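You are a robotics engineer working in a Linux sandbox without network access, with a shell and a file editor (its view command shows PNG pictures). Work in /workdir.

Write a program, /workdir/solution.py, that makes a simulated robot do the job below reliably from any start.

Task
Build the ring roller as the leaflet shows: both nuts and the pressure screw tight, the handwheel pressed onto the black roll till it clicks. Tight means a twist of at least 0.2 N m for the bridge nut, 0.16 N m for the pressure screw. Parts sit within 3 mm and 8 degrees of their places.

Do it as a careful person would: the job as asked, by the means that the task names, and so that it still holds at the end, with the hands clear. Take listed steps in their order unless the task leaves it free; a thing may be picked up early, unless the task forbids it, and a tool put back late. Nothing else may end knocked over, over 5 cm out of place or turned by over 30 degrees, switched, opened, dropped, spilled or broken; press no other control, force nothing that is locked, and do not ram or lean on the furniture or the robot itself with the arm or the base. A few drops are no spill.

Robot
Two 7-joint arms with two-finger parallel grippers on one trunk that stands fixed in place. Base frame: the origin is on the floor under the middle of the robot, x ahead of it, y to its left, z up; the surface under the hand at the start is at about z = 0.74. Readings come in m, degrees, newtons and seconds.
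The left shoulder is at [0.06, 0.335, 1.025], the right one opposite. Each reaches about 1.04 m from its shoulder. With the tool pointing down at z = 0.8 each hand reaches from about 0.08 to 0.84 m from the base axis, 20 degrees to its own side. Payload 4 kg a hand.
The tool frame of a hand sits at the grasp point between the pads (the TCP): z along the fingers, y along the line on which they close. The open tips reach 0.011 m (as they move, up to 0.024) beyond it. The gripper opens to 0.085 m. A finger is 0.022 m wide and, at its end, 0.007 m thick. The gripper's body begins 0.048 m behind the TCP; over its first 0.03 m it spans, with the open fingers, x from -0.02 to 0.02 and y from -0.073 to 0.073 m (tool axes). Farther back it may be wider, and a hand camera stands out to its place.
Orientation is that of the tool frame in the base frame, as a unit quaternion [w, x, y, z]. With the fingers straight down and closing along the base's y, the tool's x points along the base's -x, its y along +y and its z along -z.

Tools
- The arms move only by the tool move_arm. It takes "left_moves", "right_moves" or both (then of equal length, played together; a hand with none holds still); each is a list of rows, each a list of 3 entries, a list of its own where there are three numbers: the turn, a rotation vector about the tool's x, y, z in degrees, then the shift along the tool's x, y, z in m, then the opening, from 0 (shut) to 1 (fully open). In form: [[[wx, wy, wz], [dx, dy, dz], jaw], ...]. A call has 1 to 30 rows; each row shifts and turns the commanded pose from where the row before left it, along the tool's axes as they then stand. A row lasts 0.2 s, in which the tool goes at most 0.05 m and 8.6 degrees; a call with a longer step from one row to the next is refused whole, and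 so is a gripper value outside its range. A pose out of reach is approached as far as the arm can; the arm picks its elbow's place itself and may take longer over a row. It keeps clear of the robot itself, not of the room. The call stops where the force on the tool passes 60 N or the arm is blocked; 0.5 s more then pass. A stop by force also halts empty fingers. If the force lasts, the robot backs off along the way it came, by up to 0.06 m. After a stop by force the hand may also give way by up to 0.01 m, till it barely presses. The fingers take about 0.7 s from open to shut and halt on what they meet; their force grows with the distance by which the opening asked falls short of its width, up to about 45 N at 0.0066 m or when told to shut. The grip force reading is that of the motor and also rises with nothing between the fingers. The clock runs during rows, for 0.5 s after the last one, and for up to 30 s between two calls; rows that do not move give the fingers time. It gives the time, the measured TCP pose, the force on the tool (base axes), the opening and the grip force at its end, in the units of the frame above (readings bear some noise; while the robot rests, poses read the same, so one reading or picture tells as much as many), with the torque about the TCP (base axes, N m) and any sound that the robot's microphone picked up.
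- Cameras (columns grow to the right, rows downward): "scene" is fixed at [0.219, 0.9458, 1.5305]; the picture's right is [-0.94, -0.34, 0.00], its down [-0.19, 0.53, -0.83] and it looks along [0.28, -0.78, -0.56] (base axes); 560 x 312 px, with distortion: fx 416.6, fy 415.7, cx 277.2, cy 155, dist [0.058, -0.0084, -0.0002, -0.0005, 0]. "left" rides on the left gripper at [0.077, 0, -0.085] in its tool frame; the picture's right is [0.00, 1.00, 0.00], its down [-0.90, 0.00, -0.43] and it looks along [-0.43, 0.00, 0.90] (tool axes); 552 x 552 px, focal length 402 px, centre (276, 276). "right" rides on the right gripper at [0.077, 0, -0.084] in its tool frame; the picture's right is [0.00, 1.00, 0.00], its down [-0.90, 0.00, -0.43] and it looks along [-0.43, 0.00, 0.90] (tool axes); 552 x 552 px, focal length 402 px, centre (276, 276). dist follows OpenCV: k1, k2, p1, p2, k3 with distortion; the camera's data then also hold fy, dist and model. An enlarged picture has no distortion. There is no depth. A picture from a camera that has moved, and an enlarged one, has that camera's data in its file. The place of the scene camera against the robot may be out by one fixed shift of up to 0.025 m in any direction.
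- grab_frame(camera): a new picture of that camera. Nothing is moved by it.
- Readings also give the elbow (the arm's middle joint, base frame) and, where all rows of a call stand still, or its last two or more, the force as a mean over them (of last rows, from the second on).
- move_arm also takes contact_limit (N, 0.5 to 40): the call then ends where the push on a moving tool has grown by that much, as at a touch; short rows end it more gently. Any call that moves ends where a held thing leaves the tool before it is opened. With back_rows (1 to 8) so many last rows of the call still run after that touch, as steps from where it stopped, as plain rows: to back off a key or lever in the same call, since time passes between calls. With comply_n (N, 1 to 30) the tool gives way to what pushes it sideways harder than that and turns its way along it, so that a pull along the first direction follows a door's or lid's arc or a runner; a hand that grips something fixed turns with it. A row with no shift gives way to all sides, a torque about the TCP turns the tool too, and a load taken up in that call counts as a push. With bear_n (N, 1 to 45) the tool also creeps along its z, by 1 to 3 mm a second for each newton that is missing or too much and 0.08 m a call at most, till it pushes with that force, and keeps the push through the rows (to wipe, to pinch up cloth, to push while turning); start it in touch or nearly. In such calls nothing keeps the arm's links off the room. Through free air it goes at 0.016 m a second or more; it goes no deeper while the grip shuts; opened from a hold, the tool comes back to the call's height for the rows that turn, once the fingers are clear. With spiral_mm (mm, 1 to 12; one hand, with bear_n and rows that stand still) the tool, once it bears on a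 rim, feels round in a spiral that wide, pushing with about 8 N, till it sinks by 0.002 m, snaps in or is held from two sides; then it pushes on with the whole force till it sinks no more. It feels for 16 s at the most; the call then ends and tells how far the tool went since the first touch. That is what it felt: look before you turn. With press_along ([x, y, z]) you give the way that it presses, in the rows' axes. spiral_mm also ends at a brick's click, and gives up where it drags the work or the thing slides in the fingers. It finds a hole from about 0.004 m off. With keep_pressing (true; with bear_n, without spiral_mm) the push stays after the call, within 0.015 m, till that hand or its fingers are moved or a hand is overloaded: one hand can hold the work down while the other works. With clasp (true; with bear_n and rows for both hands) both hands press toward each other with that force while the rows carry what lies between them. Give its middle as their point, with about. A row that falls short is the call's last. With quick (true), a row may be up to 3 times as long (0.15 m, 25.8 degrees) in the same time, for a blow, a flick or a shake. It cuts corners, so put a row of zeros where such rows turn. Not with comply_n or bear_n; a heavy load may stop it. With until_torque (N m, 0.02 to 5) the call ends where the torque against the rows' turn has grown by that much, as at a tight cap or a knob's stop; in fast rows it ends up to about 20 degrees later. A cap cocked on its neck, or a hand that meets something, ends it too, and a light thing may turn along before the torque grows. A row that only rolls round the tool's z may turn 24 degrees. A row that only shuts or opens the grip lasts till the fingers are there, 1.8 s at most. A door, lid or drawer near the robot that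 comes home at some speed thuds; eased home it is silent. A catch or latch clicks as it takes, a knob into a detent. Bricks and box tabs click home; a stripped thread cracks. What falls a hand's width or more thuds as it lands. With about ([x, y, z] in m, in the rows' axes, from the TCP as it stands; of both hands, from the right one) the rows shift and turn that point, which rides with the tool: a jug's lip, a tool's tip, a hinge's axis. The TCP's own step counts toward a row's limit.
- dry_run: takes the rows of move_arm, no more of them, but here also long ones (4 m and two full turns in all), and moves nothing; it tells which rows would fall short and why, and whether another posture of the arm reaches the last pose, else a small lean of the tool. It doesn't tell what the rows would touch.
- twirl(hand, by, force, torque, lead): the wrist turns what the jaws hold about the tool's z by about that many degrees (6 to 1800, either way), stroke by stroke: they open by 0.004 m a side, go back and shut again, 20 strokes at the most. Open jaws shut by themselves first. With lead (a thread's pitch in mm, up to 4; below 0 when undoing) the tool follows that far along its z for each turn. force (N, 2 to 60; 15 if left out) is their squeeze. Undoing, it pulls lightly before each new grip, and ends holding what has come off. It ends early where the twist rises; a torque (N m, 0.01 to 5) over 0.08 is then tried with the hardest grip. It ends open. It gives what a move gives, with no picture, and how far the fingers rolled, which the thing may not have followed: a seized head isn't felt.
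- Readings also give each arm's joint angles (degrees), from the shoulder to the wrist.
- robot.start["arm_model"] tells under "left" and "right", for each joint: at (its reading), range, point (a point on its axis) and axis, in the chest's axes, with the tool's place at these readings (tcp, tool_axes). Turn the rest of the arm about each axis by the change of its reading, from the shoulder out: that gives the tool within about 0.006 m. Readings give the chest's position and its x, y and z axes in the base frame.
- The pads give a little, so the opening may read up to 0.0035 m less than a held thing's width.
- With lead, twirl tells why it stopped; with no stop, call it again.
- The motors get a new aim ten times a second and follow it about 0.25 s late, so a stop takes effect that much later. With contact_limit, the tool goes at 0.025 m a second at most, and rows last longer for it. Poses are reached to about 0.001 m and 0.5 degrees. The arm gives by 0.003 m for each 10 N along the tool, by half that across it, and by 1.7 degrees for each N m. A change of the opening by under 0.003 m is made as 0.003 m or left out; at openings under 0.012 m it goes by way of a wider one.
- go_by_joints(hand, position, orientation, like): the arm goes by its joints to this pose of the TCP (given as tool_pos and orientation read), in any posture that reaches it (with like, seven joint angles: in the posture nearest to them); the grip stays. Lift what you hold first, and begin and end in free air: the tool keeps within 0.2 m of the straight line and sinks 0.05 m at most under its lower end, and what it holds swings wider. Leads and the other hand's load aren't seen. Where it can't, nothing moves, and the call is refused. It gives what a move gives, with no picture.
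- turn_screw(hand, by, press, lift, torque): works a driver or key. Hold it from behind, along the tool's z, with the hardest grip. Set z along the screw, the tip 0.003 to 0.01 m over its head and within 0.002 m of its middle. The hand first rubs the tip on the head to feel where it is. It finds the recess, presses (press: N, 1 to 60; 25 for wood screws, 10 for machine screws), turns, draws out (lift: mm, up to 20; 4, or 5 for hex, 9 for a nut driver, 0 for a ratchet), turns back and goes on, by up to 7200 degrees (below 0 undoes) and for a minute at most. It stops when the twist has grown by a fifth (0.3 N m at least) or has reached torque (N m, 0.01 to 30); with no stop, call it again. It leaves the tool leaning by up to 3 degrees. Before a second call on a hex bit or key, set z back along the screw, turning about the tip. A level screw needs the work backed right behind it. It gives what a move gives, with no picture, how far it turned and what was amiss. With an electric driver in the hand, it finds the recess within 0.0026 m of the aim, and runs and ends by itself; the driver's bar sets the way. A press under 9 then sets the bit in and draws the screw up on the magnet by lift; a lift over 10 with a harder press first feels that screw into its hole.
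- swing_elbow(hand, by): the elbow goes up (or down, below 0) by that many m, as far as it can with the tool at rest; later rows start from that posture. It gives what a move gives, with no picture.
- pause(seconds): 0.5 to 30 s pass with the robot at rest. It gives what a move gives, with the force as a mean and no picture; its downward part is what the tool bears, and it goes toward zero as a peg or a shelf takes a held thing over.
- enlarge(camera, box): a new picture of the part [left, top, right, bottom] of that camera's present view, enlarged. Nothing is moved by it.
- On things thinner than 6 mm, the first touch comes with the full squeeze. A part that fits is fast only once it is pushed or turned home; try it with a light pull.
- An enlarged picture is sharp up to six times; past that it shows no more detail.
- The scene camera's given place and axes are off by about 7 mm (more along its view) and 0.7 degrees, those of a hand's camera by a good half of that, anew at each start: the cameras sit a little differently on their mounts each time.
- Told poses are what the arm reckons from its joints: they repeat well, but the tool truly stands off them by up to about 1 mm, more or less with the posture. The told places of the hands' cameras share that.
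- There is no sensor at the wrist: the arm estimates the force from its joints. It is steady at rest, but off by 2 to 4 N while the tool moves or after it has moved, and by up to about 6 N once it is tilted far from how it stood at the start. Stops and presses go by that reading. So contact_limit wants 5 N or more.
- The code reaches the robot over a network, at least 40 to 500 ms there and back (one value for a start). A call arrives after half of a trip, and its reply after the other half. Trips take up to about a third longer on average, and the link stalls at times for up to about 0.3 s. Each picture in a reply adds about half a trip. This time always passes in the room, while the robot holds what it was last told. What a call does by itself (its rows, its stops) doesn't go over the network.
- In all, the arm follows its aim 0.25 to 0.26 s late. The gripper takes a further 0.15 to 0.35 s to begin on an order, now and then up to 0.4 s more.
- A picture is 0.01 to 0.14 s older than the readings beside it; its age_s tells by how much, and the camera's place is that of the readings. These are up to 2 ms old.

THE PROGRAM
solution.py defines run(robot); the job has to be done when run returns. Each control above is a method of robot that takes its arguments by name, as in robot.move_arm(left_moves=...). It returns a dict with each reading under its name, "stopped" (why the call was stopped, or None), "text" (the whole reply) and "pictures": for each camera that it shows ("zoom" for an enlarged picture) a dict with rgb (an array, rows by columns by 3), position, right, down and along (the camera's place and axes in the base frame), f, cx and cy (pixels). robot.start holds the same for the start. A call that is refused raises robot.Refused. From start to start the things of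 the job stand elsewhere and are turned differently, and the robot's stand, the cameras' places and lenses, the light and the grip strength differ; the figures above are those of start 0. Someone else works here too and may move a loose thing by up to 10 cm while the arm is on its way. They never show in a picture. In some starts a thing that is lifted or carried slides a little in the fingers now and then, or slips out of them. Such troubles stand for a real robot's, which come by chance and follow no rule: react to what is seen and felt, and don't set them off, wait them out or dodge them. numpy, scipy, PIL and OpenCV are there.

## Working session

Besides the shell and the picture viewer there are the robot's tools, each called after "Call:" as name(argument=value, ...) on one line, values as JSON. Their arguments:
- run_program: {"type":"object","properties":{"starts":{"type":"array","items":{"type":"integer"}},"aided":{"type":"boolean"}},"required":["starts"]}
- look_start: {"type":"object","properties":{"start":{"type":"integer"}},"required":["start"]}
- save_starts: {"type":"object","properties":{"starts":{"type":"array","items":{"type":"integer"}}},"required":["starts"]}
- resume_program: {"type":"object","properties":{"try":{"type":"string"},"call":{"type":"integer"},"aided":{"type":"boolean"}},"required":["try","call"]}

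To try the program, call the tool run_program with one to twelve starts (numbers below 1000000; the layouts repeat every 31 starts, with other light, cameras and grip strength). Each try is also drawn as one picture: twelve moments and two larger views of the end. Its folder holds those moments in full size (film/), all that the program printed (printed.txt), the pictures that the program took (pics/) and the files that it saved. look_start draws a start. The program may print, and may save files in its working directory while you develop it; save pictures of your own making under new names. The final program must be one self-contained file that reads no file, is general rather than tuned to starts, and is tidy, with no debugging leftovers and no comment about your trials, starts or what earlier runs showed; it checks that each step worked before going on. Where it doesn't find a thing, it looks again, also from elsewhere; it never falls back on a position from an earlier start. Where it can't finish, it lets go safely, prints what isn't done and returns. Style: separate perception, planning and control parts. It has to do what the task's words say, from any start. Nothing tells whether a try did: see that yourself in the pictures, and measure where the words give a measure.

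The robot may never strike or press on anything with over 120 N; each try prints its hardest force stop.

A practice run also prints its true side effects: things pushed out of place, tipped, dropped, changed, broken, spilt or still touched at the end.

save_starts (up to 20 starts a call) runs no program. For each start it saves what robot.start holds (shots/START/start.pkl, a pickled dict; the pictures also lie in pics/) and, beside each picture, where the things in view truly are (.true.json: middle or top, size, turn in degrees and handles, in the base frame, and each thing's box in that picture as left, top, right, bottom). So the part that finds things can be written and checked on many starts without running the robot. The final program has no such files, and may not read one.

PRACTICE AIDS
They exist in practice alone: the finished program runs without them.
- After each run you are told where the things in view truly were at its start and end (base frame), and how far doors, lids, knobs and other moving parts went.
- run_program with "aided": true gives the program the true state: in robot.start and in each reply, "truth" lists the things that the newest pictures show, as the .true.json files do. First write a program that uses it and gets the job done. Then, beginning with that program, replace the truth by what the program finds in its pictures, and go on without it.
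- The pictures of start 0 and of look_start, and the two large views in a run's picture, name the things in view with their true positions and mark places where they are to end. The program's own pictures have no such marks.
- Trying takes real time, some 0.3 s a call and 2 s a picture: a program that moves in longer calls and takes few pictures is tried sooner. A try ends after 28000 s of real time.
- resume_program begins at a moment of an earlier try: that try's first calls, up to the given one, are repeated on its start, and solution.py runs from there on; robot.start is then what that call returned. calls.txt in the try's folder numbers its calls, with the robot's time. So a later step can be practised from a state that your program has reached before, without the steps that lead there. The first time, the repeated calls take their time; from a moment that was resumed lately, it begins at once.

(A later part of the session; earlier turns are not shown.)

```bash
cd /workdir && cat dev/src/20_see.py dev/src/25_find.py
```

```text
# ======================================================================================
# Perception
# ======================================================================================

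WIDE_SEARCH = np.array([12, 9, 6, 4, 3, 2, 1.4, 1, 0.7, 0.5]) * MM
NEAR_SEARCH = np.array([3, 2.2, 1.6, 1.2, 0.9, 0.7, 0.5, 0.4]) * MM
SURE, LIKELY = 0.6, 0.35


class View:
    """A picture with its camera's pose (x right, y down, z along the view)."""

    def __init__(self, picture):
        self.rgb = np.ascontiguousarray(picture["rgb"])
        self.f, self.centre = picture["f"], np.array([picture["cx"], picture["cy"]]) - 0.5
        axes = np.array([picture["right"], picture["down"], picture["along"]], float).T
        self.told = pose_of(Rotation.from_matrix(axes).as_matrix(), picture["position"])
        self.camera = self.told
        self.size = np.array(self.rgb.shape[1::-1])
        self.blockers = []
        self.tint = np.zeros(2)
        self._slopes = {}

    @property
    def eye(self):
        return self.camera[:3, 3]

    def pixels(self, local):
        return self.f * local[..., :2] / np.maximum(local[..., 2:], 1e-3) + self.centre

    def project(self, points):
        return self.pixels(apply(inverse(self.camera), points))

    def shows(self, pixels, margin=3):
        return ((pixels > margin) & (pixels < self.size - 1 - margin)).all(-1)

    def ray(self, pixels):
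        flat = (np.asarray(pixels, float) - self.centre) / self.f
        return np.concatenate([flat, np.ones_like(flat[..., :1])], -1) @ self.camera[:3, :3].T

    def at_height(self, pixels, z):
        ray = self.ray(pixels)
        return self.eye + ray * (z - self.eye[2]) / np.minimum(ray[..., 2:], -1e-3)

    def scale(self, point):
        """Pixels to the metre at a point."""
        return self.f / max(apply(inverse(self.camera), point)[2], 0.02)

    def slopes(self, blur):
        """The picture's colour gradients in x and y, in units of a just clear edge."""
        if blur not in self._slopes:
            tones = np.log(cv2.GaussianBlur(self.rgb.astype(np.float32), (0, 0), blur) + 12)
            tones += 1.0 * (tones - tones.mean(2, keepdims=True))
            slopes = [cv2.Sobel(tones, cv2.CV_32F, dx, 1 - dx, scale=blur / 8) for dx in (1, 0)]
            grain = float(np.median(np.linalg.norm(slopes[0][::3, ::3], axis=2)))
            self._slopes[blur] = [slope / (0.02 + 2 * grain) for slope in slopes]
        return self._slopes[blur]

    def silhouette(self, solid, pose, step=1, corner=(0, 0), size=None):
        """The solid's mask, in the picture shrunk by step, or in a window of that."""
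        mask = np.zeros(tuple(self.size // step if size is None else size)[::-1], np.uint8)
        local = apply(inverse(self.camera) @ pose, np.vstack(solid.pieces))
        if local[:, 2].max() > 0.01:
            corners = np.clip((self.pixels(local) + 0.5) / step - 0.5 - corner, -3e4, 3e4)
            for piece in np.split((corners * 8).astype(np.int32), solid.cuts):
                cv2.fillConvexPoly(mask, cv2.convexHull(piece), 1, shift=3)
        return mask > 0

    def covered(self, bodies=(), margin=3):
        """The mask of what the blockers and further bodies cover."""
        mask = np.zeros(self.size[::-1], bool)
        for solid, pose in list(self.blockers) + list(bodies):
            mask |= self.silhouette(solid, pose)
        return cv2.dilate(mask.astype(np.uint8), np.ones((2 * margin + 1,) * 2)) > 0

    def ground(self, origin):
        """For each pixel, the x and y that it shows at the level of the origin, in its axes."""
        pixels = np.dstack(np.meshgrid(*(np.arange(count) for count in self.size)))
        return apply(inverse(origin), self.at_height(pixels, origin[2, 3]))[..., :2]

    def edges(self, shape, pose, others=()):
        """The shape's edge points that this view shows, their pixels and their normals."""
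        points, along = shape.outline(apply(inverse(pose), self.eye))
        world = apply(pose, points)
        pixels = self.project(world)
        run = self.project(apply(pose, points + 1e-4 * along)) - pixels
        keep = self.shows(pixels) & (np.linalg.norm(run, axis=1) > 2e-5 * self.scale(pose[:3, 3]))
        for solid, place in list(self.blockers) + list(others):
            back = inverse(place)
            seen, eye = apply(back, world[keep]), apply(back, self.eye)
            if len(seen) and near_sight(solid, seen, eye):
                keep[keep] = ~solid.hides(seen, eye)
        return points[keep], pixels[keep], unit(run[keep]) @ np.array([[0, 1.0], [-1, 0]])

    def match(self, pixels, normals, reach):
        """For each edge point, the offset along its normal to the likeliest edge in the
        picture, and how clear that edge is (0 to 1)."""
        if not len(pixels):
            return np.zeros(0), np.zeros(0)
        blur = 1.0 if reach < 7 else 2.0 if reach < 20 else 4.0
        step = 0.6 * blur
        offsets = step * np.arange(-int(reach / step) - 1, int(reach / step) + 2)
        spots = (pixels[:, None] + offsets[None, :, None] * normals[:, None]).astype(np.float32)
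        gx, gy = (cv2.remap(s, spots, None, cv2.INTER_LINEAR) for s in self.slopes(blur))
        nx, ny = normals[:, 0, None, None], normals[:, 1, None, None]
        across = np.linalg.norm(gx * nx + gy * ny, axis=2)
        aslant = np.linalg.norm(gy * nx - gx * ny, axis=2)
        before, middle, after = across[:, :-2], across[:, 1:-1], across[:, 2:]
        power = np.maximum(middle - 1.5 * aslant[:, 1:-1], 0) ** 2
        clear = power / (power + 1) * ((middle >= before) & (middle > after))
        fine = offsets[1:-1] + step * np.clip(
            0.5 * (before - after) / np.minimum(before - 2 * middle + after, -1e-6), -0.5, 0.5)
        best = np.argmax(clear * (1 + 0.1 * np.log1p(power)) * np.exp(-(fine / reach) ** 2), 1)
        rows = np.arange(len(pixels))
        return fine[rows, best], clear[rows, best]


def near_sight(solid, points, eye):
    """Whether the solid's bounding ball comes near the sight lines to the points."""
    lines = points - eye
    share = np.clip(lines @ (solid.middle - eye) / np.sum(lines ** 2, 1), 0, 1)
    return np.linalg.norm(eye + share[:, None] * lines - solid.middle, axis=1).min() < solid.radius


def fit_pose(shape, pose, views, reaches, others=(), give=(20, 0.02), prior=None):
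    """Moves the shape till its edges lie on those in the views.

    reaches are the search widths of the rounds. give is how far, in degrees and metres (one
    figure each, or one for each base axis), the pose is expected to be from the prior.
    Gives the pose and the share of its edges that were found.
    """
    prior = pose if prior is None else prior
    stiffness = 1 / np.r_[np.radians(give[0]) * np.ones(3), give[1] * np.ones(3)] ** 2
    for reach in reaches:
        pivot = apply(pose, shape.middle)
        rows, misses, weights, widths = [], [], [], []
        for view in views:
            points, pixels, normals = view.edges(shape, pose, others)
            scale = view.scale(pivot)
            width = max(reach * scale, 1.8)
            offsets, clear = view.match(pixels, normals, width)
            world = apply(pose, points)
            local = apply(inverse(view.camera), world)
            slope = np.c_[normals, -np.sum(normals * local[:, :2], 1) / local[:, 2]]
            slope = (slope * view.f / local[:, 2:]) @ view.camera[:3, :3].T / scale
            rows.append(np.c_[np.cross(world - pivot, slope), slope])
            misses.append(offsets / scale)
            weights.append(clear)
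            widths.append(np.full(len(clear), width / scale))
        rows, misses, weights, widths = (np.concatenate(a) for a in (rows, misses, weights, widths))
        off = np.r_[vector_of(pose @ inverse(prior)), pivot - apply(prior, shape.middle)]
        step = np.zeros(6)
        for spread in (0.7, 0.45, 0.3):
            trust = weights / (1 + ((misses - rows @ step) / (spread * widths)) ** 2) ** 2
            trust = trust / (1.5 * widths) ** 2
            step = np.linalg.solve((rows.T * trust) @ rows + np.diag(stiffness),
                                   (rows.T * trust) @ misses - stiffness * off)
        pose = shift(*(pivot + step[3:])) @ pose_of(rotation_of(step[:3]), (0, 0, 0)) \
            @ shift(*-pivot) @ pose
    return pose, edge_score(shape, pose, views, others)


def edge_score(shape, pose, views, others=(), reach=0.5 * MM):
    """The share of the shape's edges that lie on edges in the views."""
    scores = []
    for view in views:
        _, pixels, normals = view.edges(shape, pose, others)
        width = max(reach * view.scale(apply(pose, shape.middle)), 1.5)
        offsets, clear = view.match(pixels, normals, width)
        scores.append(clear * np.exp(-(offsets / width) ** 2))
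    scores = np.concatenate(scores)
    return float(scores.sum() / max(len(scores), 25))



def tones(view):
    """For each pixel how much redder than green and greener than blue it is, and how light."""
    logs = np.log(cv2.GaussianBlur(view.rgb.astype(np.float32), (0, 0), 1.0) + 8)
    return (logs[..., 0] - logs[..., 1] - view.tint[0], logs[..., 1] - logs[..., 2] - view.tint[1],
            logs.mean(2))


def colour_mask(view, colour):
    red, yellow, light = tones(view)
    if colour == "green":
        return (red < -0.25) & (yellow > 0.2 - 0.2 * (red + 0.6) * (red < -0.6))
    if colour == "yellow":
        return (yellow > 0.5) & (red > -0.1) & (red < 0.9 * yellow)
    if colour == "red":
        return (red > 0.36) & (yellow < 0.12 + 0.3 * red)
    return (red + yellow < 0.18 + 0.1 * (light < 4.2)) & (red > -0.2)


def board_tint(view, origin):
    """The camera's colour cast, from the bare wood before the frame."""
    spots = np.array(list(itertools.product(np.arange(-0.2, 0.2, 0.005),
                                            np.arange(-0.18, 0.12, 0.005), [0])))
    pixels = view.project(apply(origin, spots))
    columns, rows = pixels[view.shows(pixels)].astype(int).T
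    red, yellow, light = (tone[rows, columns] for tone in tones(view))
    wood = (red > 0) & (red < 0.3) & (yellow > 0.15) & (yellow < 0.45) & (light > 4.5)
    if wood.sum() < 100:
        return view.tint
    return view.tint + np.median([red[wood], yellow[wood]], axis=1) - (0.14, 0.27)


def blobs(view, mask, level, least_area):
    """The patches of a mask as (middle pixel, radius in pixels), the largest first."""
    joined = cv2.morphologyEx(mask.astype(np.uint8), cv2.MORPH_OPEN, np.ones((2, 2)))
    joined = cv2.morphologyEx(joined, cv2.MORPH_CLOSE, np.ones((5, 5)))
    _, _, stats, _ = cv2.connectedComponentsWithStats(joined)
    found = []
    for left, top, width, height, area in sorted(stats[1:].tolist(), key=lambda row: -row[4]):
        middle = np.array([left + width / 2, top + height / 2])
        if area > max(least_area * view.scale(view.at_height(middle, level)) ** 2, 30):
            found.append((middle, np.hypot(width, height) / 2))
    return found


def match_outlines(view, likeness, solid, poses, roam):
    """Slides the solid from each pose, level and by up to roam pixels, to where its silhouette
    best covers what looks like it (likeness, 0 to 1). Gives (contrast, pose), best first."""
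    middle = apply(poses[0], solid.middle)
    step = max(1, int(solid.radius * view.scale(middle) / 22))
    size = view.size // step
    small = cv2.resize(likeness[:size[1] * step, :size[0] * step].astype(np.float32), size,
                       interpolation=cv2.INTER_AREA)
    half, roam = int(1.3 * solid.radius * view.scale(middle) / step) + 5, int(roam / step) + 2
    results = []
    for pose in poses:
        middle = apply(pose, solid.middle)
        pixel = view.project(middle)
        corner = np.round(pixel / step).astype(int) - half
        inside = view.silhouette(solid, pose, step, corner, (2 * half, 2 * half))
        ring = (cv2.dilate(inside.astype(np.uint8), np.ones((7, 7))) > 0) & ~inside
        kernel = (inside / max(inside.sum(), 1) - ring / max(ring.sum(), 1)).astype(np.float32)
        area = cv2.warpAffine(small, np.c_[np.eye(2), roam - corner], (2 * (half + roam),) * 2,
                              borderValue=0.3)
        _, contrast, _, best = cv2.minMaxLoc(cv2.matchTemplate(area, kernel, cv2.TM_CCORR))
        there = view.at_height(pixel + (np.array(best) - roam) * step, middle[2])
        results.append((contrast, moved(pose, there - middle)))
    return sorted(results, key=lambda result: -result[0])


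def find_frame(view, level):
    """The frame's rough pose in a view, its y away from the robot, and how well it matches."""
    green = colour_mask(view, "green")
    likeness = np.where(view.covered(), 0.3, green)
    best = 0.0, None
    for middle, radius in blobs(view, green, level, (50 * MM) ** 2)[:4]:
        pose = shift(*view.at_height(middle, level + 0.03)[:2], level)
        for yaws, roam in ((range(0, 180, 12), 0.06), (range(-12, 13, 3), 0.02), ((-2, 0, 2), 0.01)):
            contrast, pose = match_outlines(view, likeness, FRAME.shape,
                                            [pose @ turn(Z, yaw) for yaw in yaws],
                                            roam * view.scale(pose[:3, 3]))[0]
        if contrast > best[0]:
            best = contrast, pose @ turn(Z, 180 * (pose[:2, 1] @ pose[:2, 3] < 0))
    return best


def calibrate(views, pose):
    """Finds how a hand's camera sits on its mount, and the frame's pose, from views of the
    frame that were taken with the hand turned differently."""
    sightings = []
    for view in views:
        seen, _ = fit_pose(FRAME.shape, pose, [view], WIDE_SEARCH, give=(3, 0.012))
        points, pixels, normals = view.edges(FRAME.shape, seen)
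        sightings.append((view, points, pixels, normals / view.scale(pose[:3, 3]) / MM))
    looseness = np.r_[np.tile([0.03] * 3 + [0.02] * 3, 2),
                      np.tile([0.003] * 3 + [0.0012] * 3, len(views))]

    def misses(values):
        mount, motion, *slacks = (small_motion(six) for six in values.reshape(-1, 6))
        return np.concatenate([values / looseness] + [
            np.sum((view.pixels(apply(inverse(view.told @ mount @ slack) @ pose @ motion, points))
                    - pixels) * normals, 1)
            for slack, (view, points, pixels, normals) in zip(slacks, sightings)])

    values = least_squares(misses, np.zeros(len(looseness)), x_scale=MM, max_nfev=12).x
    return small_motion(values[:6]), pose @ small_motion(values[6:12])


def find_leaflet(view, bench):
    """The pose of the leaflet behind the frame, by its white margin against the table, and
    the share of its edges that were found."""
    frame = [(FRAME.shape, bench.origin)]
    red = np.where(view.covered(frame), np.nan, np.clip(tones(view)[0], 0.04, 0.16))
    rim = np.array([(x, 0, 0) for x in np.linspace(-0.2, 0.2, 30)]
                   + [(x, 0, z) for x in (-0.2, 0.2) for z in np.linspace(0, 0.12, 10)])
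    outward = np.array([-Z] * 30 + [-X] * 10 + [X] * 10)
    rim = rim + 0.0125 * outward * (1, 0, 0)
    inner, outer = (apply(turn(X, -30), rim + by * outward) for by in (-0.007, 0.009))
    shifts = box(np.arange(-0.12, 0.12, 0.005), np.arange(0.12, 0.32, 0.005), [TABLE_LEVEL])
    best = -np.inf, None
    for yaw in range(-20, 21, 2):
        tone = []
        for points in (inner, outer):
            pixels = view.project(apply(bench.origin, apply(turn(Z, yaw), points) + shifts[:, None]))
            columns, rows = np.clip(pixels, 0, view.size - 1).astype(int).transpose(2, 0, 1)
            tone.append(np.where(view.shows(pixels), red[rows, columns], np.nan))
        contrast = np.nansum(tone[1] - tone[0], 1)
        if contrast.max() > best[0]:
            best = contrast.max(), bench.origin @ shift(*shifts[contrast.argmax()]) @ turn(Z, yaw)
    return fit_pose(CARD, best[1], [view], WIDE_SEARCH[2:-2], frame,
                    give=((0.1, 0.1, 3), (0.01, 0.01, 0.2 * MM)))


def lowest(shape, pose):
    return float(apply(pose, shape.corners)[:, 2].min())


def rested(shape, rotation, spot):
    """The pose of a shape so turned whose middle lies over a spot on a surface."""
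    pose = moved(rotation, spot - apply(rotation, shape.middle))
    return moved(pose, Z * (spot[2] - lowest(shape, pose)))


def attitudes(kind, any_way):
    """The rotations in which a part is looked for: its rests, or all round."""
    rests = kind.rests
    if any_way:
        rests = [turn(Y, tilt) @ turn(Z, spin) for tilt in range(20, 180, 23)
                 for spin in range(0, 1 if kind.turned else 180, 30)]
    for rest in rests:
        upright = abs(rest[2, 2]) > 0.999
        span = 360 if not upright else 1 if kind.turned else 180
        for yaw in range(0, span, 20 if any_way else 12):
            yield turn(Z, yaw) @ rest


def judge(view, likeness, kind, pose, others, reaches):
    """Fits a part from a first guess. Gives a merit from 0 to 1, and the pose."""
    pose, score = fit_pose(kind.shape, pose, [view], reaches, others, give=(25, 0.012))
    inside = view.silhouette(kind.shape, pose)
    width = 2 * int(2 * MM * view.scale(pose[:3, 3])) + 3
    ring = (cv2.dilate(inside.astype(np.uint8), np.ones((width, width))) > 0) & ~inside
    if not inside.any() or not ring.any():
        return 0.0, pose
    return score * float(np.clip(likeness[inside].mean() - 0.6 * likeness[ring].mean(), 0, 1)), pose


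def levelled(view, kind, pose, others):
    """The pose fitted anew as one of the part's rests, if it is very near to one."""
    for rest in kind.rests:
        for variant in alike(kind, pose, 180):
            up = variant[:3, :3] @ rest[2, :3]
            if angle_between(up, Z) < 4:
                middle = apply(pose, kind.shape.middle)
                level = shift(*middle) @ swing(up, Z) @ shift(*-middle) @ pose
                return fit_pose(kind.shape, level, [view], NEAR_SEARCH[-3:], others,
                                give=((0.1, 0.1, 5), 0.005))[0]
    return pose


def likeness_to(view, colour, bench, without=()):
    """How much each pixel looks like a part of that colour that is not yet known."""
    known = [(part.kind.shape, part.pose) for part in bench.parts
             if part.kind.colour == colour and part not in without]
    mask = colour_mask(view, colour)
    return np.where(view.covered(), 0.3, np.where(view.covered(known, 1), 0.3 * mask, mask))


def recognise(view, bench, kinds, point, radius, without=()):
    """The part that best explains a patch of colour round a point: (merit, kind, pose)."""
    likeness, others = likeness_to(view, kinds[0].colour, bench, without), bench.bodies(without)
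    roam = (0.6 * radius + 0.008) * view.scale(point)
    best = 0.0, None, None
    for any_way in (False, True):
        guesses = []
        for kind in kinds:
            poses = [rested(kind.shape, rotation, bench.floor(point))
                     for rotation in attitudes(kind, any_way)]
            matches = match_outlines(view, likeness, kind.shape, poses, roam)
            guesses += [(contrast, kind, pose) for contrast, pose in matches[:16]]
        guesses.sort(key=lambda guess: -guess[0])
        fits = [judge(view, likeness, kind, pose, others, NEAR_SEARCH[:4]) + (kind,)
                for contrast, kind, pose in guesses[:20] if contrast > max(0.25, guesses[0][0] - 0.2)]
        for _, pose, kind in sorted(fits, key=lambda fit: -fit[0])[:3]:
            merit, pose = judge(view, likeness, kind, pose, others, NEAR_SEARCH[2:])
            if merit > best[0]:
                best = merit, kind, levelled(view, kind, pose, others)
        if best[0] > SURE:
            break
    return best


def in_free_view(view, points, room=0.025):
    """Which points the view shows with some room to its border and the fingers."""
    free = np.pad(~view.covered(), 1).astype(np.uint8)
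    room_px = cv2.distanceTransform(free, cv2.DIST_L2, 3)[1:-1, 1:-1]
    pixels = view.project(points)
    columns, rows = np.clip(pixels, 0, view.size - 1).astype(int).T
    ranges = np.linalg.norm(points - view.eye, axis=1)
    return view.shows(pixels) & (room_px[rows, columns] > room * view.f / ranges) & (ranges < 0.65)


def strange_patches(view, bench, colours=("yellow", "red", "grey")):
    """The patches on the bench that no known thing explains: (colour, point, radius)."""
    ground, level = view.ground(bench.origin), bench.origin[2, 3] + 0.012
    free = ((ground > WORK_SPAN[0] + 0.008) & (ground < WORK_SPAN[1])).all(2)
    margin = int(2 * MM * view.scale(view.at_height(view.size / 2, level))) + 1
    patches = []
    for colour in colours:
        known = [(part.kind.shape, part.pose) for part in bench.parts
                 if colour in (part.kind.colour, "grey")] + [(LEAFLET, bench.leaflet)]
        known += [(FRAME.shape, bench.origin)] * (colour == "grey")
        mask = colour_mask(view, colour) & free & ~view.covered(known, margin)
        for middle, radius in blobs(view, mask, level, (12 * MM) ** 2):
            point = view.at_height(middle, level)
            patches.append((colour, point, radius / view.scale(point)))
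    return patches


def is_gone(view, bench, part):
    """Whether the view shows a part's place, with no such part in it."""
    if not in_free_view(view, apply(part.pose, part.kind.shape.middle[None]))[0]:
        return False
    inside = view.silhouette(part.kind.shape, part.pose)
    shown = inside & ~view.covered(bench.bodies([part]), 0)
    return shown.sum() > 0.6 * inside.sum() and colour_mask(view, part.kind.colour)[shown].mean() < 0.3


def surroundings(part, margin):
    """Points round a part, for a picture that shows it with a margin."""
    corners = apply(part.pose, part.kind.shape.corners)
    return corners + margin * unit(corners - corners.mean(0))


def nearest_alike(kind, pose, like):
    """Of the poses in which a part is just as in this one, the one nearest to another."""
    return min(alike(kind, pose, 1), key=lambda variant: angle_apart(variant, like))


def locate(view, bench, part):
    """Where a loose part is now, at or near its known pose: (merit, pose)."""
    likeness, others = likeness_to(view, part.kind.colour, bench, [part]), bench.bodies([part])
    merit, pose = judge(view, likeness, part.kind, part.pose, others, NEAR_SEARCH)
    if merit > SURE:
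        return merit, levelled(view, part.kind, pose, others)
    middle = apply(part.pose, part.kind.shape.middle)
    other_merit, _, other = recognise(view, bench, [part.kind], middle, 0.02, [part])
    if other_merit > merit + 0.02:
        return other_merit, nearest_alike(part.kind, other, part.pose)
    return merit, levelled(view, part.kind, pose, others)


def locate_in_hand(view, part, tool):
    """The pose of a held part, near that expected unless it has slid: (score, pose)."""
    shape = part.kind.shape
    pose, score = fit_pose(shape, part.pose, [view], NEAR_SEARCH[1:], give=(2, 1.2 * MM))
    return score, pose


def locate_host(view, bench, kind, pose):
    """The pose of the frame, or of another thing that takes a part, in a close view."""
    others = [(part.kind.shape, part.pose) for part in bench.parts if part.kind is not kind]
    pose, score = fit_pose(kind.shape, pose, [view], NEAR_SEARCH, others, give=(0.5, 2 * MM))
    return score, pose


def locate_seated(view, bench, part, seated):
    """The pose of a part that should be in its seat: (score, pose)."""
    pose, score = fit_pose(part.kind.shape, seated, [view], NEAR_SEARCH, bench.bodies([part]),
                           give=(2, (0.5 * MM, 0.5 * MM, 3 * MM)))
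    return score, pose
```

```bash
cd /workdir && cat dev/src/30_plan.py
```

```text
# ======================================================================================
# Planning
# ======================================================================================

UPPER_ARM, FOREARM, HAND_LENGTH = 0.4208, 0.3143, 0.3095
JOINT_LIMITS = np.radians([(-160, 160), (-120, 120), (-155, 155), (14, 141), (-155, 155),
                           (-114, 114), (-152, 152)])
TIGHT, ROOMY, WIDE = 1.5 * MM, 4.5 * MM, 12 * MM
FINGER_GAPS = np.array([8, 5.5, 3.5]) * MM
LOOK_BACK = 70 * MM
REGRIP_COST = 12.0
DOWN = turn(X, 180)


class Arm:
    """An arm's kinematics."""

    def __init__(self, model, chest):
        self.at = np.radians(model["at"])
        self.points = apply(chest, model["point"])
        self.axes = unit(model["axis"]) @ chest[:3, :3].T
        self.tool = chest @ pose_of(np.transpose(model["tool_axes"]), model["tcp"])
        self.shoulder = np.r_[self.points[0, :2], self.points[1, 2]]

    def chain(self, joints):
        """The tool's pose, and a point on each joint and its axis."""
        link, points, axes = np.eye(4), [], []
        for point, axis, angle in zip(self.points, self.axes, joints - self.at):
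            points.append(link[:3, :3] @ point + link[:3, 3])
            axes.append(link[:3, :3] @ axis)
            rotation = cv2.Rodrigues(axis * angle)[0]
            link = link @ pose_of(rotation, point - rotation @ point)
        return link @ self.tool, np.array(points), np.array(axes)

    def skeleton(self, joints):
        """Points along the upper arm, the forearm and the hand."""
        tool, points, _ = self.chain(joints)
        bends = [points[1], points[3], points[5], tool[:3, 3]]
        return np.vstack([np.linspace(a, b, 6)[1:] for a, b in zip(bends, bends[1:])])

    def track(self, joints, tools):
        """The joint angles along a path of the tool, or None if the arm can't follow it."""
        low, high = np.minimum(JOINT_LIMITS[:, 0], joints), np.maximum(JOINT_LIMITS[:, 1], joints)
        track = []
        for goal in tools:
            for _ in range(3):
                tool, points, axes = self.chain(joints)
                miss = np.r_[vector_of(goal @ inverse(tool)), goal[:3, 3] - tool[:3, 3]]
                rates = np.r_[axes.T, np.cross(axes, tool[:3, 3] - points).T]
                joints = joints + rates.T @ np.linalg.solve(rates @ rates.T + 1e-5 * np.eye(6), miss)
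            if np.abs(miss).max() > 0.004 or (joints < low - 0.03).any() or (joints > high + 0.03).any():
                return None
            track.append(joints)
        return track

    def strain(self, tools):
        """A cost for each tool pose, with the elbow up: infinite where the arm can't take it."""
        ahead, camera = tools[..., :3, 2], tools[..., :3, 0]
        out = tools[..., :3, 3] - HAND_LENGTH * ahead - self.shoulder
        span = np.linalg.norm(out, axis=-1, keepdims=True)
        side = unit(np.cross(Z, out))
        along = (UPPER_ARM ** 2 - FOREARM ** 2 + span ** 2) / (2 * span)
        rise = np.sqrt(np.maximum(UPPER_ARM ** 2 - along ** 2, 0))
        forearm = unit((span - along) * out / span - rise * np.cross(out / span, side))
        bend = np.sum(forearm * ahead, -1, keepdims=True)
        side = side - np.sum(side * ahead, -1, keepdims=True) * (forearm + ahead) / (1.001 + bend)
        twist = np.abs(np.degrees(np.arctan2(np.sum(camera * side, -1),
                                             np.sum(camera * np.cross(ahead, side), -1))))
        span, bend = span[..., 0], np.degrees(np.arccos(np.clip(bend[..., 0], -1, 1)))
        cost = (np.maximum(span - 0.69, 0) / 0.012 + np.maximum(0.36 - span, 0) / 0.025
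                + np.maximum(twist - 90, 0) / 15 + np.maximum(bend - 95, 0) / 5)
        fine = ((span < 0.724) & (np.hypot(out[..., 0], out[..., 1]) > 0.26) & (twist < 142)
                & (bend < 108))
        return np.where(fine, cost, np.inf)


@functools.cache
def skin(solid, spacing):
    """Points all over a solid's surface, its corners among them."""
    points = []
    for piece in solid.pieces:
        for triangle in piece[ConvexHull(piece).simplices]:
            count = int(2 * np.linalg.norm(triangle - np.roll(triangle, 1, 0), axis=1).max() / spacing) + 1
            shares = np.argwhere(np.add.outer(np.arange(count + 1), np.arange(count + 1)) <= count)
            points.append(triangle[0] + shares / count @ (triangle[1:] - triangle[0]))
    points = np.vstack(points)
    points = points[np.unique(np.round(points / spacing) + 0.0, axis=0, return_index=True)[1]]
    points = np.vstack(solid.pieces + [points])
    return points[solid.gap(points) > -MM].astype(np.float32)


def finger_skin(opening):
    millimetres = int(round(min(opening, FULL_OPENING) / MM))
    return np.vstack([skin(fingers(millimetres), 7 * MM), skin(PALM, 7 * MM)])


@functools.lru_cache(maxsize=400)
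def relief(solid, pose_bytes, margin):
    """The heights of a solid's top, grown by a margin, as (window of the map, heights)."""
    pose, patches = np.frombuffer(pose_bytes).reshape(4, 4), []
    for piece, faces in zip(solid.pieces, solid.faces):
        corners = apply(pose, piece)
        low, high = (np.clip(np.round((end - Terrain.CORNER) / MM), 0, Terrain.CELLS - 1).astype(int)
                     for end in (corners.min(0)[:2] - margin, corners.max(0)[:2] + margin))
        x, y = (Terrain.CORNER[k] + MM * np.arange(low[k], high[k] + 1) for k in (0, 1))
        top = np.full((len(x), len(y)), corners[:, 2].max() + margin)
        bottom = np.full_like(top, -1)
        for normal, offset in zip(faces[:, :3] @ pose[:3, :3].T, faces[:, 3]):
            room = np.subtract.outer(margin - offset + normal @ pose[:3, 3] - normal[0] * x, normal[1] * y)
            if normal[2] >= 0:
                top = np.minimum(top, room / max(normal[2], 1e-6))
            else:
                bottom = np.maximum(bottom, room / min(normal[2], -1e-6))
        patches.append((np.s_[low[0]:high[0] + 1, low[1]:high[1] + 1],
                        np.where(top >= bottom, top, -1).astype(np.float32)))
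    return patches


class Terrain:
    """The heights of all that is on the bench, to the millimetre, for keeping clear of it."""
    CORNER, CELLS = np.array([-0.85, -0.4]), np.array([1500, 1000])

    def __init__(self, bench, without=()):
        self.back = inverse(bench.origin)
        self.bodies = [(BOARD, bench.origin)] + bench.bodies(without)
        self._maps = {}

    def heights(self, margin):
        if margin not in self._maps:
            heights = np.full(self.CELLS, TABLE_LEVEL + margin, np.float32)
            for solid, pose in self.bodies:
                for window, top in relief(solid, (self.back @ pose).tobytes(), margin):
                    np.maximum(heights[window], top, out=heights[window])
            right, behind = ((WALLS - 0.03 - self.CORNER) / MM).astype(int)
            heights[right:], heights[:, behind:] = 9, 9
            self._maps[margin] = heights
        return self._maps[margin]

    def clear(self, poses, points, margin):
        """For each pose, whether the points that ride with it keep the margin."""
        poses = (self.back @ np.reshape(poses, (-1, 4, 4))).astype(np.float32)
        heights, clear = self.heights(margin), [np.zeros(0, bool)]
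        for start in range(0, len(poses), 500):
            batch = poses[start:start + 500]
            spots = batch[:, :3, :3] @ np.asarray(points, np.float32).T + batch[:, :3, 3:]
            i, j = (np.clip(((spots[:, k] - float(self.CORNER[k])) * 1000 + 0.5).astype(np.int32),
                            0, self.CELLS[k] - 1) for k in (0, 1))
            clear.append((spots[:, 2] > heights[i, j]).all(1))
        return np.concatenate(clear)

    def fits_hand(self, tools, width, gap=FINGER_GAPS[-1], margin=TIGHT):
        """For each tool pose, whether the hand has room to shut on and let go of that width."""
        tools = np.reshape(tools, (-1, 4, 4))
        fits = np.ones(len(tools), bool)
        for points, room in ((finger_skin(width), margin), (skin(HAND_BODY, 16 * MM), 8 * MM),
                             (finger_skin(width + 2 * gap), margin)):
            fits[fits] = self.clear(tools[fits], points, room)
        return fits

    def opening_for(self, tool, width):
        """The widest of the usual openings round a part that the hand has room for."""
        gap = next((gap for gap in FINGER_GAPS if self.fits_hand(tool, width, gap, ROOMY / 2)[0]),
                   FINGER_GAPS[-1])
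        return min(width + 2 * gap, FULL_OPENING)

    def fits_arm(self, skeleton):
        local = apply(self.back, skeleton[:-4])
        return bool((local[:, :2] < WALLS - 0.09).all()
                    and self.clear(np.eye(4), skeleton[:-4] - 0.09 * Z, WIDE)[0])


@dataclasses.dataclass
class Grasps:
    """Ways to hold a part: the tool's poses in its axes, the widths, and how poor each is."""
    poses: np.ndarray
    widths: np.ndarray
    costs: np.ndarray


@functools.cache
def grasps_of(kind):
    """All grasps in which the pads cover enough of the part's gripping faces."""
    found = []
    for closing, width, patches in kind.grips:
        across = np.abs(np.cross(closing, Z))
        spots = MM * np.array([u * across + z * Z for (u0, u1), (z0, z1) in patches
                               for u in np.arange(u0, u1 + 0.1) for z in np.arange(z0, z1 + 0.1)])
        middle, inset = spots.mean(0), (2.5 if kind.turned else 1.0) * MM
        for angle, sign in itertools.product(range(0, 360, 10), (1, -1)):
            ahead = apply(turn(closing, angle), -Z)
            axes = np.array([np.cross(sign * closing, ahead), sign * closing, ahead])
            local = (spots - middle) @ axes.T
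            for aside, past in MM * np.array(list(itertools.product((0, -6, 6), (0, 2, 4, 6, 9)))):
                inward = np.minimum(past - local[:, 2], PAD_HALF_WIDTH - np.abs(local[:, 0] - aside))
                held = inward >= inset
                spread = np.sqrt(local[held].var(0).sum()) if held.any() else 0
                if spread > 1.7 * MM:
                    position = middle + aside * axes[0] + (past - tip_reach(width * MM)) * ahead
                    cost = (8 * MM / spread + 8 * MM / inward[held].mean() + abs(aside) / (8 * MM)
                            + np.linalg.norm(local[held].mean(0)) / (6 * MM))
                    found.append((pose_of(axes.T, position), width * MM, cost))
    poses, widths, costs = (np.array(column) for column in zip(*found))
    return Grasps(poses, widths, costs - costs.min())


def alike(kind, pose, step=10):
    """The poses in which a part looks and fits just as in this one."""
    if kind.turned:
        up = pose[2, :3]
        pose = pose @ turn(Z, np.degrees(np.arctan2(up[1], up[0])) * (np.hypot(*up[:2]) > 0.01))
    poses = [pose @ turn(Z, spin) for spin in range(0, 360, step if kind.turned else 180)]
    return np.array(poses + [other @ turn(Y, 180) for other in poses if kind is IDLER])


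@dataclasses.dataclass
class Goal:
    """A pose to take a part to: a seat, or a place to put it down and take a new grip."""
    pose: np.ndarray
    seat: Seat = None
    costs: np.ndarray = None
    tools: np.ndarray = None


def holds(kind, grasps, pose, arms, terrain=None, seat=None):
    """For each arm and grasp, the cost and the tool pose of holding a part in that pose.

    Without a terrain, the part is taken to lie on open, level ground.
    """
    tools = alike(kind, pose, 10 if terrain else 30)[:, None] @ grasps.poses
    tilts = np.degrees(np.arccos(np.clip(-tools[..., 2, 2], -1, 1)))
    variant, grasp = np.nonzero(tilts < 63)
    tried, tilts = tools[variant, grasp], tilts[variant, grasp]
    shifts = [np.eye(4), shift(z=seat.depth + 0.03 if seat else 0.03)]
    if seat and seat.pitch:
        shifts += [pose @ turn(Z, angle) @ inverse(pose) for angle in (-25, 25)]
    strains = np.array([np.max([arm.strain(by @ tried) for by in shifts]
                               + [arm.strain(tried @ shift(z=-LOOK_BACK * (not seat)))], 0)
                        for arm in arms])
    strains += (tilts / 22) ** 2
    if seat and seat.pitch:
        strains += np.where(tilts > 3, 2 * REGRIP_COST + tilts / 2, 0)
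    for width in np.unique(grasps.widths):
        rows = np.flatnonzero((grasps.widths[grasp] == width) & np.isfinite(strains).any(0))
        if terrain:
            fits = terrain.fits_hand(tried[rows], width)
            cramped = ~terrain.fits_hand(tried[rows[fits]], width, FINGER_GAPS[1], ROOMY)
            strains[:, rows[fits][cramped]] += 1.5
        else:
            corners = np.vstack([fingers(int(width / MM)).corners, HAND_BODY.corners + 6 * MM * Z])
            depth = (tried[rows, 2, :3] @ corners.T).min(1) + tried[rows, 2, 3]
            fits = depth > lowest(kind.shape, pose) + TIGHT
        strains[:, rows[~fits]] = np.inf
    costs = np.full((len(arms),) + tools.shape[:2], np.inf)
    costs[:, variant, grasp] = strains
    return costs.min(1), tools[costs.argmin(1), np.arange(len(grasps.poses))]


def berths(kind, bench, terrain):
    """The free places where a part can be put down for a new grip."""
    if kind in (IDLER, DRIVE, WHEEL):
        cradles = ([at(370, -105, 29) @ TO_BACK] if kind is WHEEL
                   else [at(x, 58, 24) @ way for x in CRADLES for way in (TO_FRONT, TO_BACK)])
        return [Goal(bench.origin @ place) for place in cradles
                if terrain.clear(bench.origin @ place, [(0, 0, 0.005)], TIGHT)[0]]
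    room = kind.shape.radius + 0.025
    pad = np.vstack([circle(radius, 3 * MM, 40) for radius in np.arange(0, room, 0.008)])
    spots = np.array([bench.origin @ shift(x, y) for x in np.arange(-0.36, 0.37, 0.03)
                      for y in np.arange(BOARD_SPAN[0, 1] + room - 0.01, BOARD_SPAN[1, 1] - room, 0.02)])
    before_frame, chosen = apply(bench.origin, (0, -0.13, 0)), []
    for spot in sorted(spots[terrain.clear(spots, pad, TIGHT)],
                       key=lambda spot: np.linalg.norm(spot[:3, 3] - before_frame)):
        if len(chosen) < 5 and all(distance(spot, other) > 0.11 for other in chosen):
            chosen.append(spot)
    goals = [Goal(rested(kind.shape, pose_of(spot[:3, :3]) @ turn(Z, yaw) @ rest, spot[:3, 3]))
             for spot in chosen for rest in kind.berths
             for yaw in range(0, 360 if rest is not UPRIGHT else 1 if kind.turned else 180, 45)]
    if kind is SCREW and bench.host(IN_STAND) is not None:
        goals.append(Goal(bench.host(IN_STAND) @ IN_STAND.place, IN_STAND))
    return goals


@dataclasses.dataclass
class Leg:
    """One carry of a part: which arm, where it grips and how wide, and where the part goes."""
    cost: float
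    arm: int
    tool: np.ndarray
    width: float
    goal: Goal
    end: np.ndarray


def first_leg(part, seat, bench, arms, dislikes):
    """The first carry on the cheapest way of a part into a seat; None if there is no way.

    dislikes are tool poses that have gone badly, and are avoided if possible.
    """
    kind, grasps, terrain = part.kind, grasps_of(part.kind), Terrain(bench, [part])
    pick_costs, picks = holds(kind, grasps, part.pose, arms, terrain)
    for other in dislikes:
        pick_costs = pick_costs + 4 * (np.sum(picks[..., :3, :3] * other[:3, :3], (2, 3)) > 2.9)
    goals = [Goal(bench.host(seat) @ seat.place, seat)]
    goals[0].costs, goals[0].tools = holds(kind, grasps, goals[0].pose, arms, terrain, seat)
    if (pick_costs + grasps.costs + goals[0].costs).min() > REGRIP_COST + 2:
        for goal in berths(kind, bench, terrain):
            goal.costs = holds(kind, grasps, goal.pose, arms)[0]
            goals.append(goal)
    while True:
        costs = np.array([goal.costs for goal in goals])
        to_go = np.r_[0, np.full(len(goals) - 1, np.inf)]
        for _ in range(3):
            onward = (costs + to_go[:, None, None]).min(0) + grasps.costs
            to_go[1:] = (costs[1:] + onward).min((1, 2), initial=np.inf) + REGRIP_COST
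        totals = pick_costs + grasps.costs + costs + to_go[:, None, None]
        index, arm, grasp = np.unravel_index(totals.argmin(), totals.shape)
        goal = goals[index]
        if np.isinf(totals.min()):
            return None
        if goal.tools is not None:
            return Leg(totals.min(), arm, picks[arm, grasp], grasps.widths[grasp], goal,
                       goal.tools[arm, grasp])
        goal.costs, goal.tools = holds(kind, grasps, goal.pose, arms, terrain, goal.seat)


def place_to_let_go(part, grip, width, bench, arm):
    """Where a part can be put down as it is now held: (goal, tool pose), or None."""
    terrain = Terrain(bench, [part])
    grasp = Grasps(inverse(grip)[None], np.array([width]), np.zeros(1))
    options = [(holds(part.kind, grasp, goal.pose, [arm], terrain, goal.seat), goal)
               for goal in berths(part.kind, bench, terrain)]
    options = [(costs.item() + 3 * (goal.pose[2, 2] < 0.9), goal, tools[0, 0])
               for (costs, tools), goal in options if np.isfinite(costs.item())]
    return min(options, key=lambda option: option[0])[1:] if options else None


def straight(start, end, step=0.04):
    """The poses, a row apart, along the straight way from start to end."""
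    count = int(max(distance(start, end) / step, angle_apart(start, end) / 8)) + 1
    return [blend(start, end, (k + 1) / count) for k in range(count)]


def sweep(start, end, long_way, bulge):
    """The poses, a row apart, of a move in which the wrist goes straight but for a bulge,
    while the tool tilts the short way and rolls the short or the long way."""
    tilt = swing(start[:3, 2], end[:3, 2])
    roll = vector_of(inverse(tilt @ start) @ end)[2]
    roll, tilt = roll - long_way * np.copysign(2 * np.pi, roll), vector_of(tilt)
    back = HAND_LENGTH * np.array([1, 1, 0])
    first, last = (pose[:3, 3] - back * pose[:3, 2] for pose in (start, end))

    def pose_at(share):
        rotation = rotation_of(share * tilt) @ start[:3, :3] @ rotation_of(share * roll * Z)
        return pose_of(rotation, first + share * (last - first) + back * rotation[:, 2]
                       + np.sin(np.pi * share) * bulge)

    probe = [pose_at(share) for share in np.linspace(0, 1, 9)]
    count = int(8 * max(max(distance(a, b) / 0.042, angle_apart(a, b) / 8)
                        for a, b in zip(probe, probe[1:]))) + 1
    return [pose_at((k + 1) / count) for k in range(count)]


def plan_path(arm, joints, start, end, points, terrain, other_arm):
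    """A way for the tool, up, over and down, on which the points that ride with it and the
    arm keep clear of the bench and of the other arm's skeleton; None if there is none."""
    level = -terrain.back[2, 3]
    outward = unit((start[:3, 3] + end[:3, 3] - 2 * arm.shoulder) * (1, 1, 0))
    bulges = (0 * Z, -0.1 * terrain.back[1, :3], 0.1 * outward, 0.2 * outward)
    tops = sorted({max(level + height, min(start[2, 3], end[2, 3]))
                   for height in (0, 0.06, 0.09, 0.12, 0.15, 0.18, 0.22, 0.27, 0.33)})
    for bulge, long_way in itertools.product(bulges, (False, True)):
        for top in tops:
            up, over = (moved(pose, Z * max(top - pose[2, 3], 0)) for pose in (start, end))
            middle = [up] + sweep(up, over, long_way, bulge)
            halves = [moved(a, (b[:3, 3] - a[:3, 3]) / 2) for a, b in zip(middle, middle[1:])]
            if not terrain.clear(middle + halves, points, WIDE).all():
                continue
            path = middle[1:]
            if distance(start, up) > 0:
                path = straight(start, up) + [up] + path
            if distance(over, end) > 0:
                path = path + [over] + straight(over, end)
            track = arm.track(joints, path)
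            skeletons = [arm.skeleton(step) for step in track or []]
            if track and all(terrain.fits_arm(skeleton) and cdist(skeleton, other_arm).min() > 0.17
                             for skeleton in skeletons[2:]):
                return path
            break
    return None


@functools.cache
def hand_attitudes():
    return np.array([turn(Z, heading) @ turn(Y, lean) @ turn(Z, roll - heading) @ DOWN
                     for lean in (0, 18, 36, 52) for heading in range(0, 360 if lean else 1, 30)
                     for roll in range(0, 360, 30)])


def viewpoints(arm, tool, target, ranges, towards, terrain):
    """Tool poses from which the camera has a target in free view, and their costs.

    The camera is to look about in the direction towards, from the first of the ranges.
    """
    cameras = hand_attitudes() @ CAMERA_IN_TOOL
    sights = cameras[:, :3, :3] @ unit((0, -0.25, 1))
    askew = np.degrees(np.arccos(np.clip(sights @ unit(towards), -1, 1)))
    tools, costs = np.tile(hand_attitudes(), (len(ranges), 1, 1, 1)), []
    for k, reach in enumerate(ranges):
        tools[k, :, :3, 3] = target - reach * sights - cameras[:, :3, 3]
        costs.append(arm.strain(tools[k]) + (askew / 18) ** 2 + 1.5 * k)
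    tools, costs = tools.reshape(-1, 4, 4), np.concatenate(costs)
    costs += np.arccos(np.clip((np.sum(tools[:, :3, :3] * tool[:3, :3], (1, 2)) - 1) / 2, -1, 1))
    costs += 3 * np.linalg.norm(tools[:, :3, 3] - tool[:3, 3], axis=1)
    usable = np.isfinite(costs)
    usable[usable] = terrain.clear(tools[usable] @ shift(z=0.02), whole_hand(FULL_OPENING), WIDE)
    return tools[usable], costs[usable]


def whole_hand(opening):
    return np.vstack([finger_skin(opening), skin(HAND_BODY, 16 * MM)])


def resting_places(arm, other, bench):
    """Tool poses in which an arm is out of the other's way and off the walls, best first."""
    side = np.sign(arm.shoulder[1])
    places = []
    for heading in side * np.arange(-30, 101, 10):
        pose = shift(*arm.shoulder[:2], bench.origin[2, 3] + 0.3) @ turn(Z, heading) @ shift(0.34) @ DOWN
        local = apply(inverse(bench.origin), pose[:3, 3])
        if (local[:2] < WALLS - 0.19).all():
            lane = np.linspace(other.shoulder, bench.origin[:3, 3], 12)
            room = min(np.linalg.norm((lane - pose[:3, 3])[:, :2], axis=1).min(), 0.5)
            places.append((abs(heading) / 2000 - room, len(places), pose))
    return [pose for _, _, pose in sorted(places)]
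```

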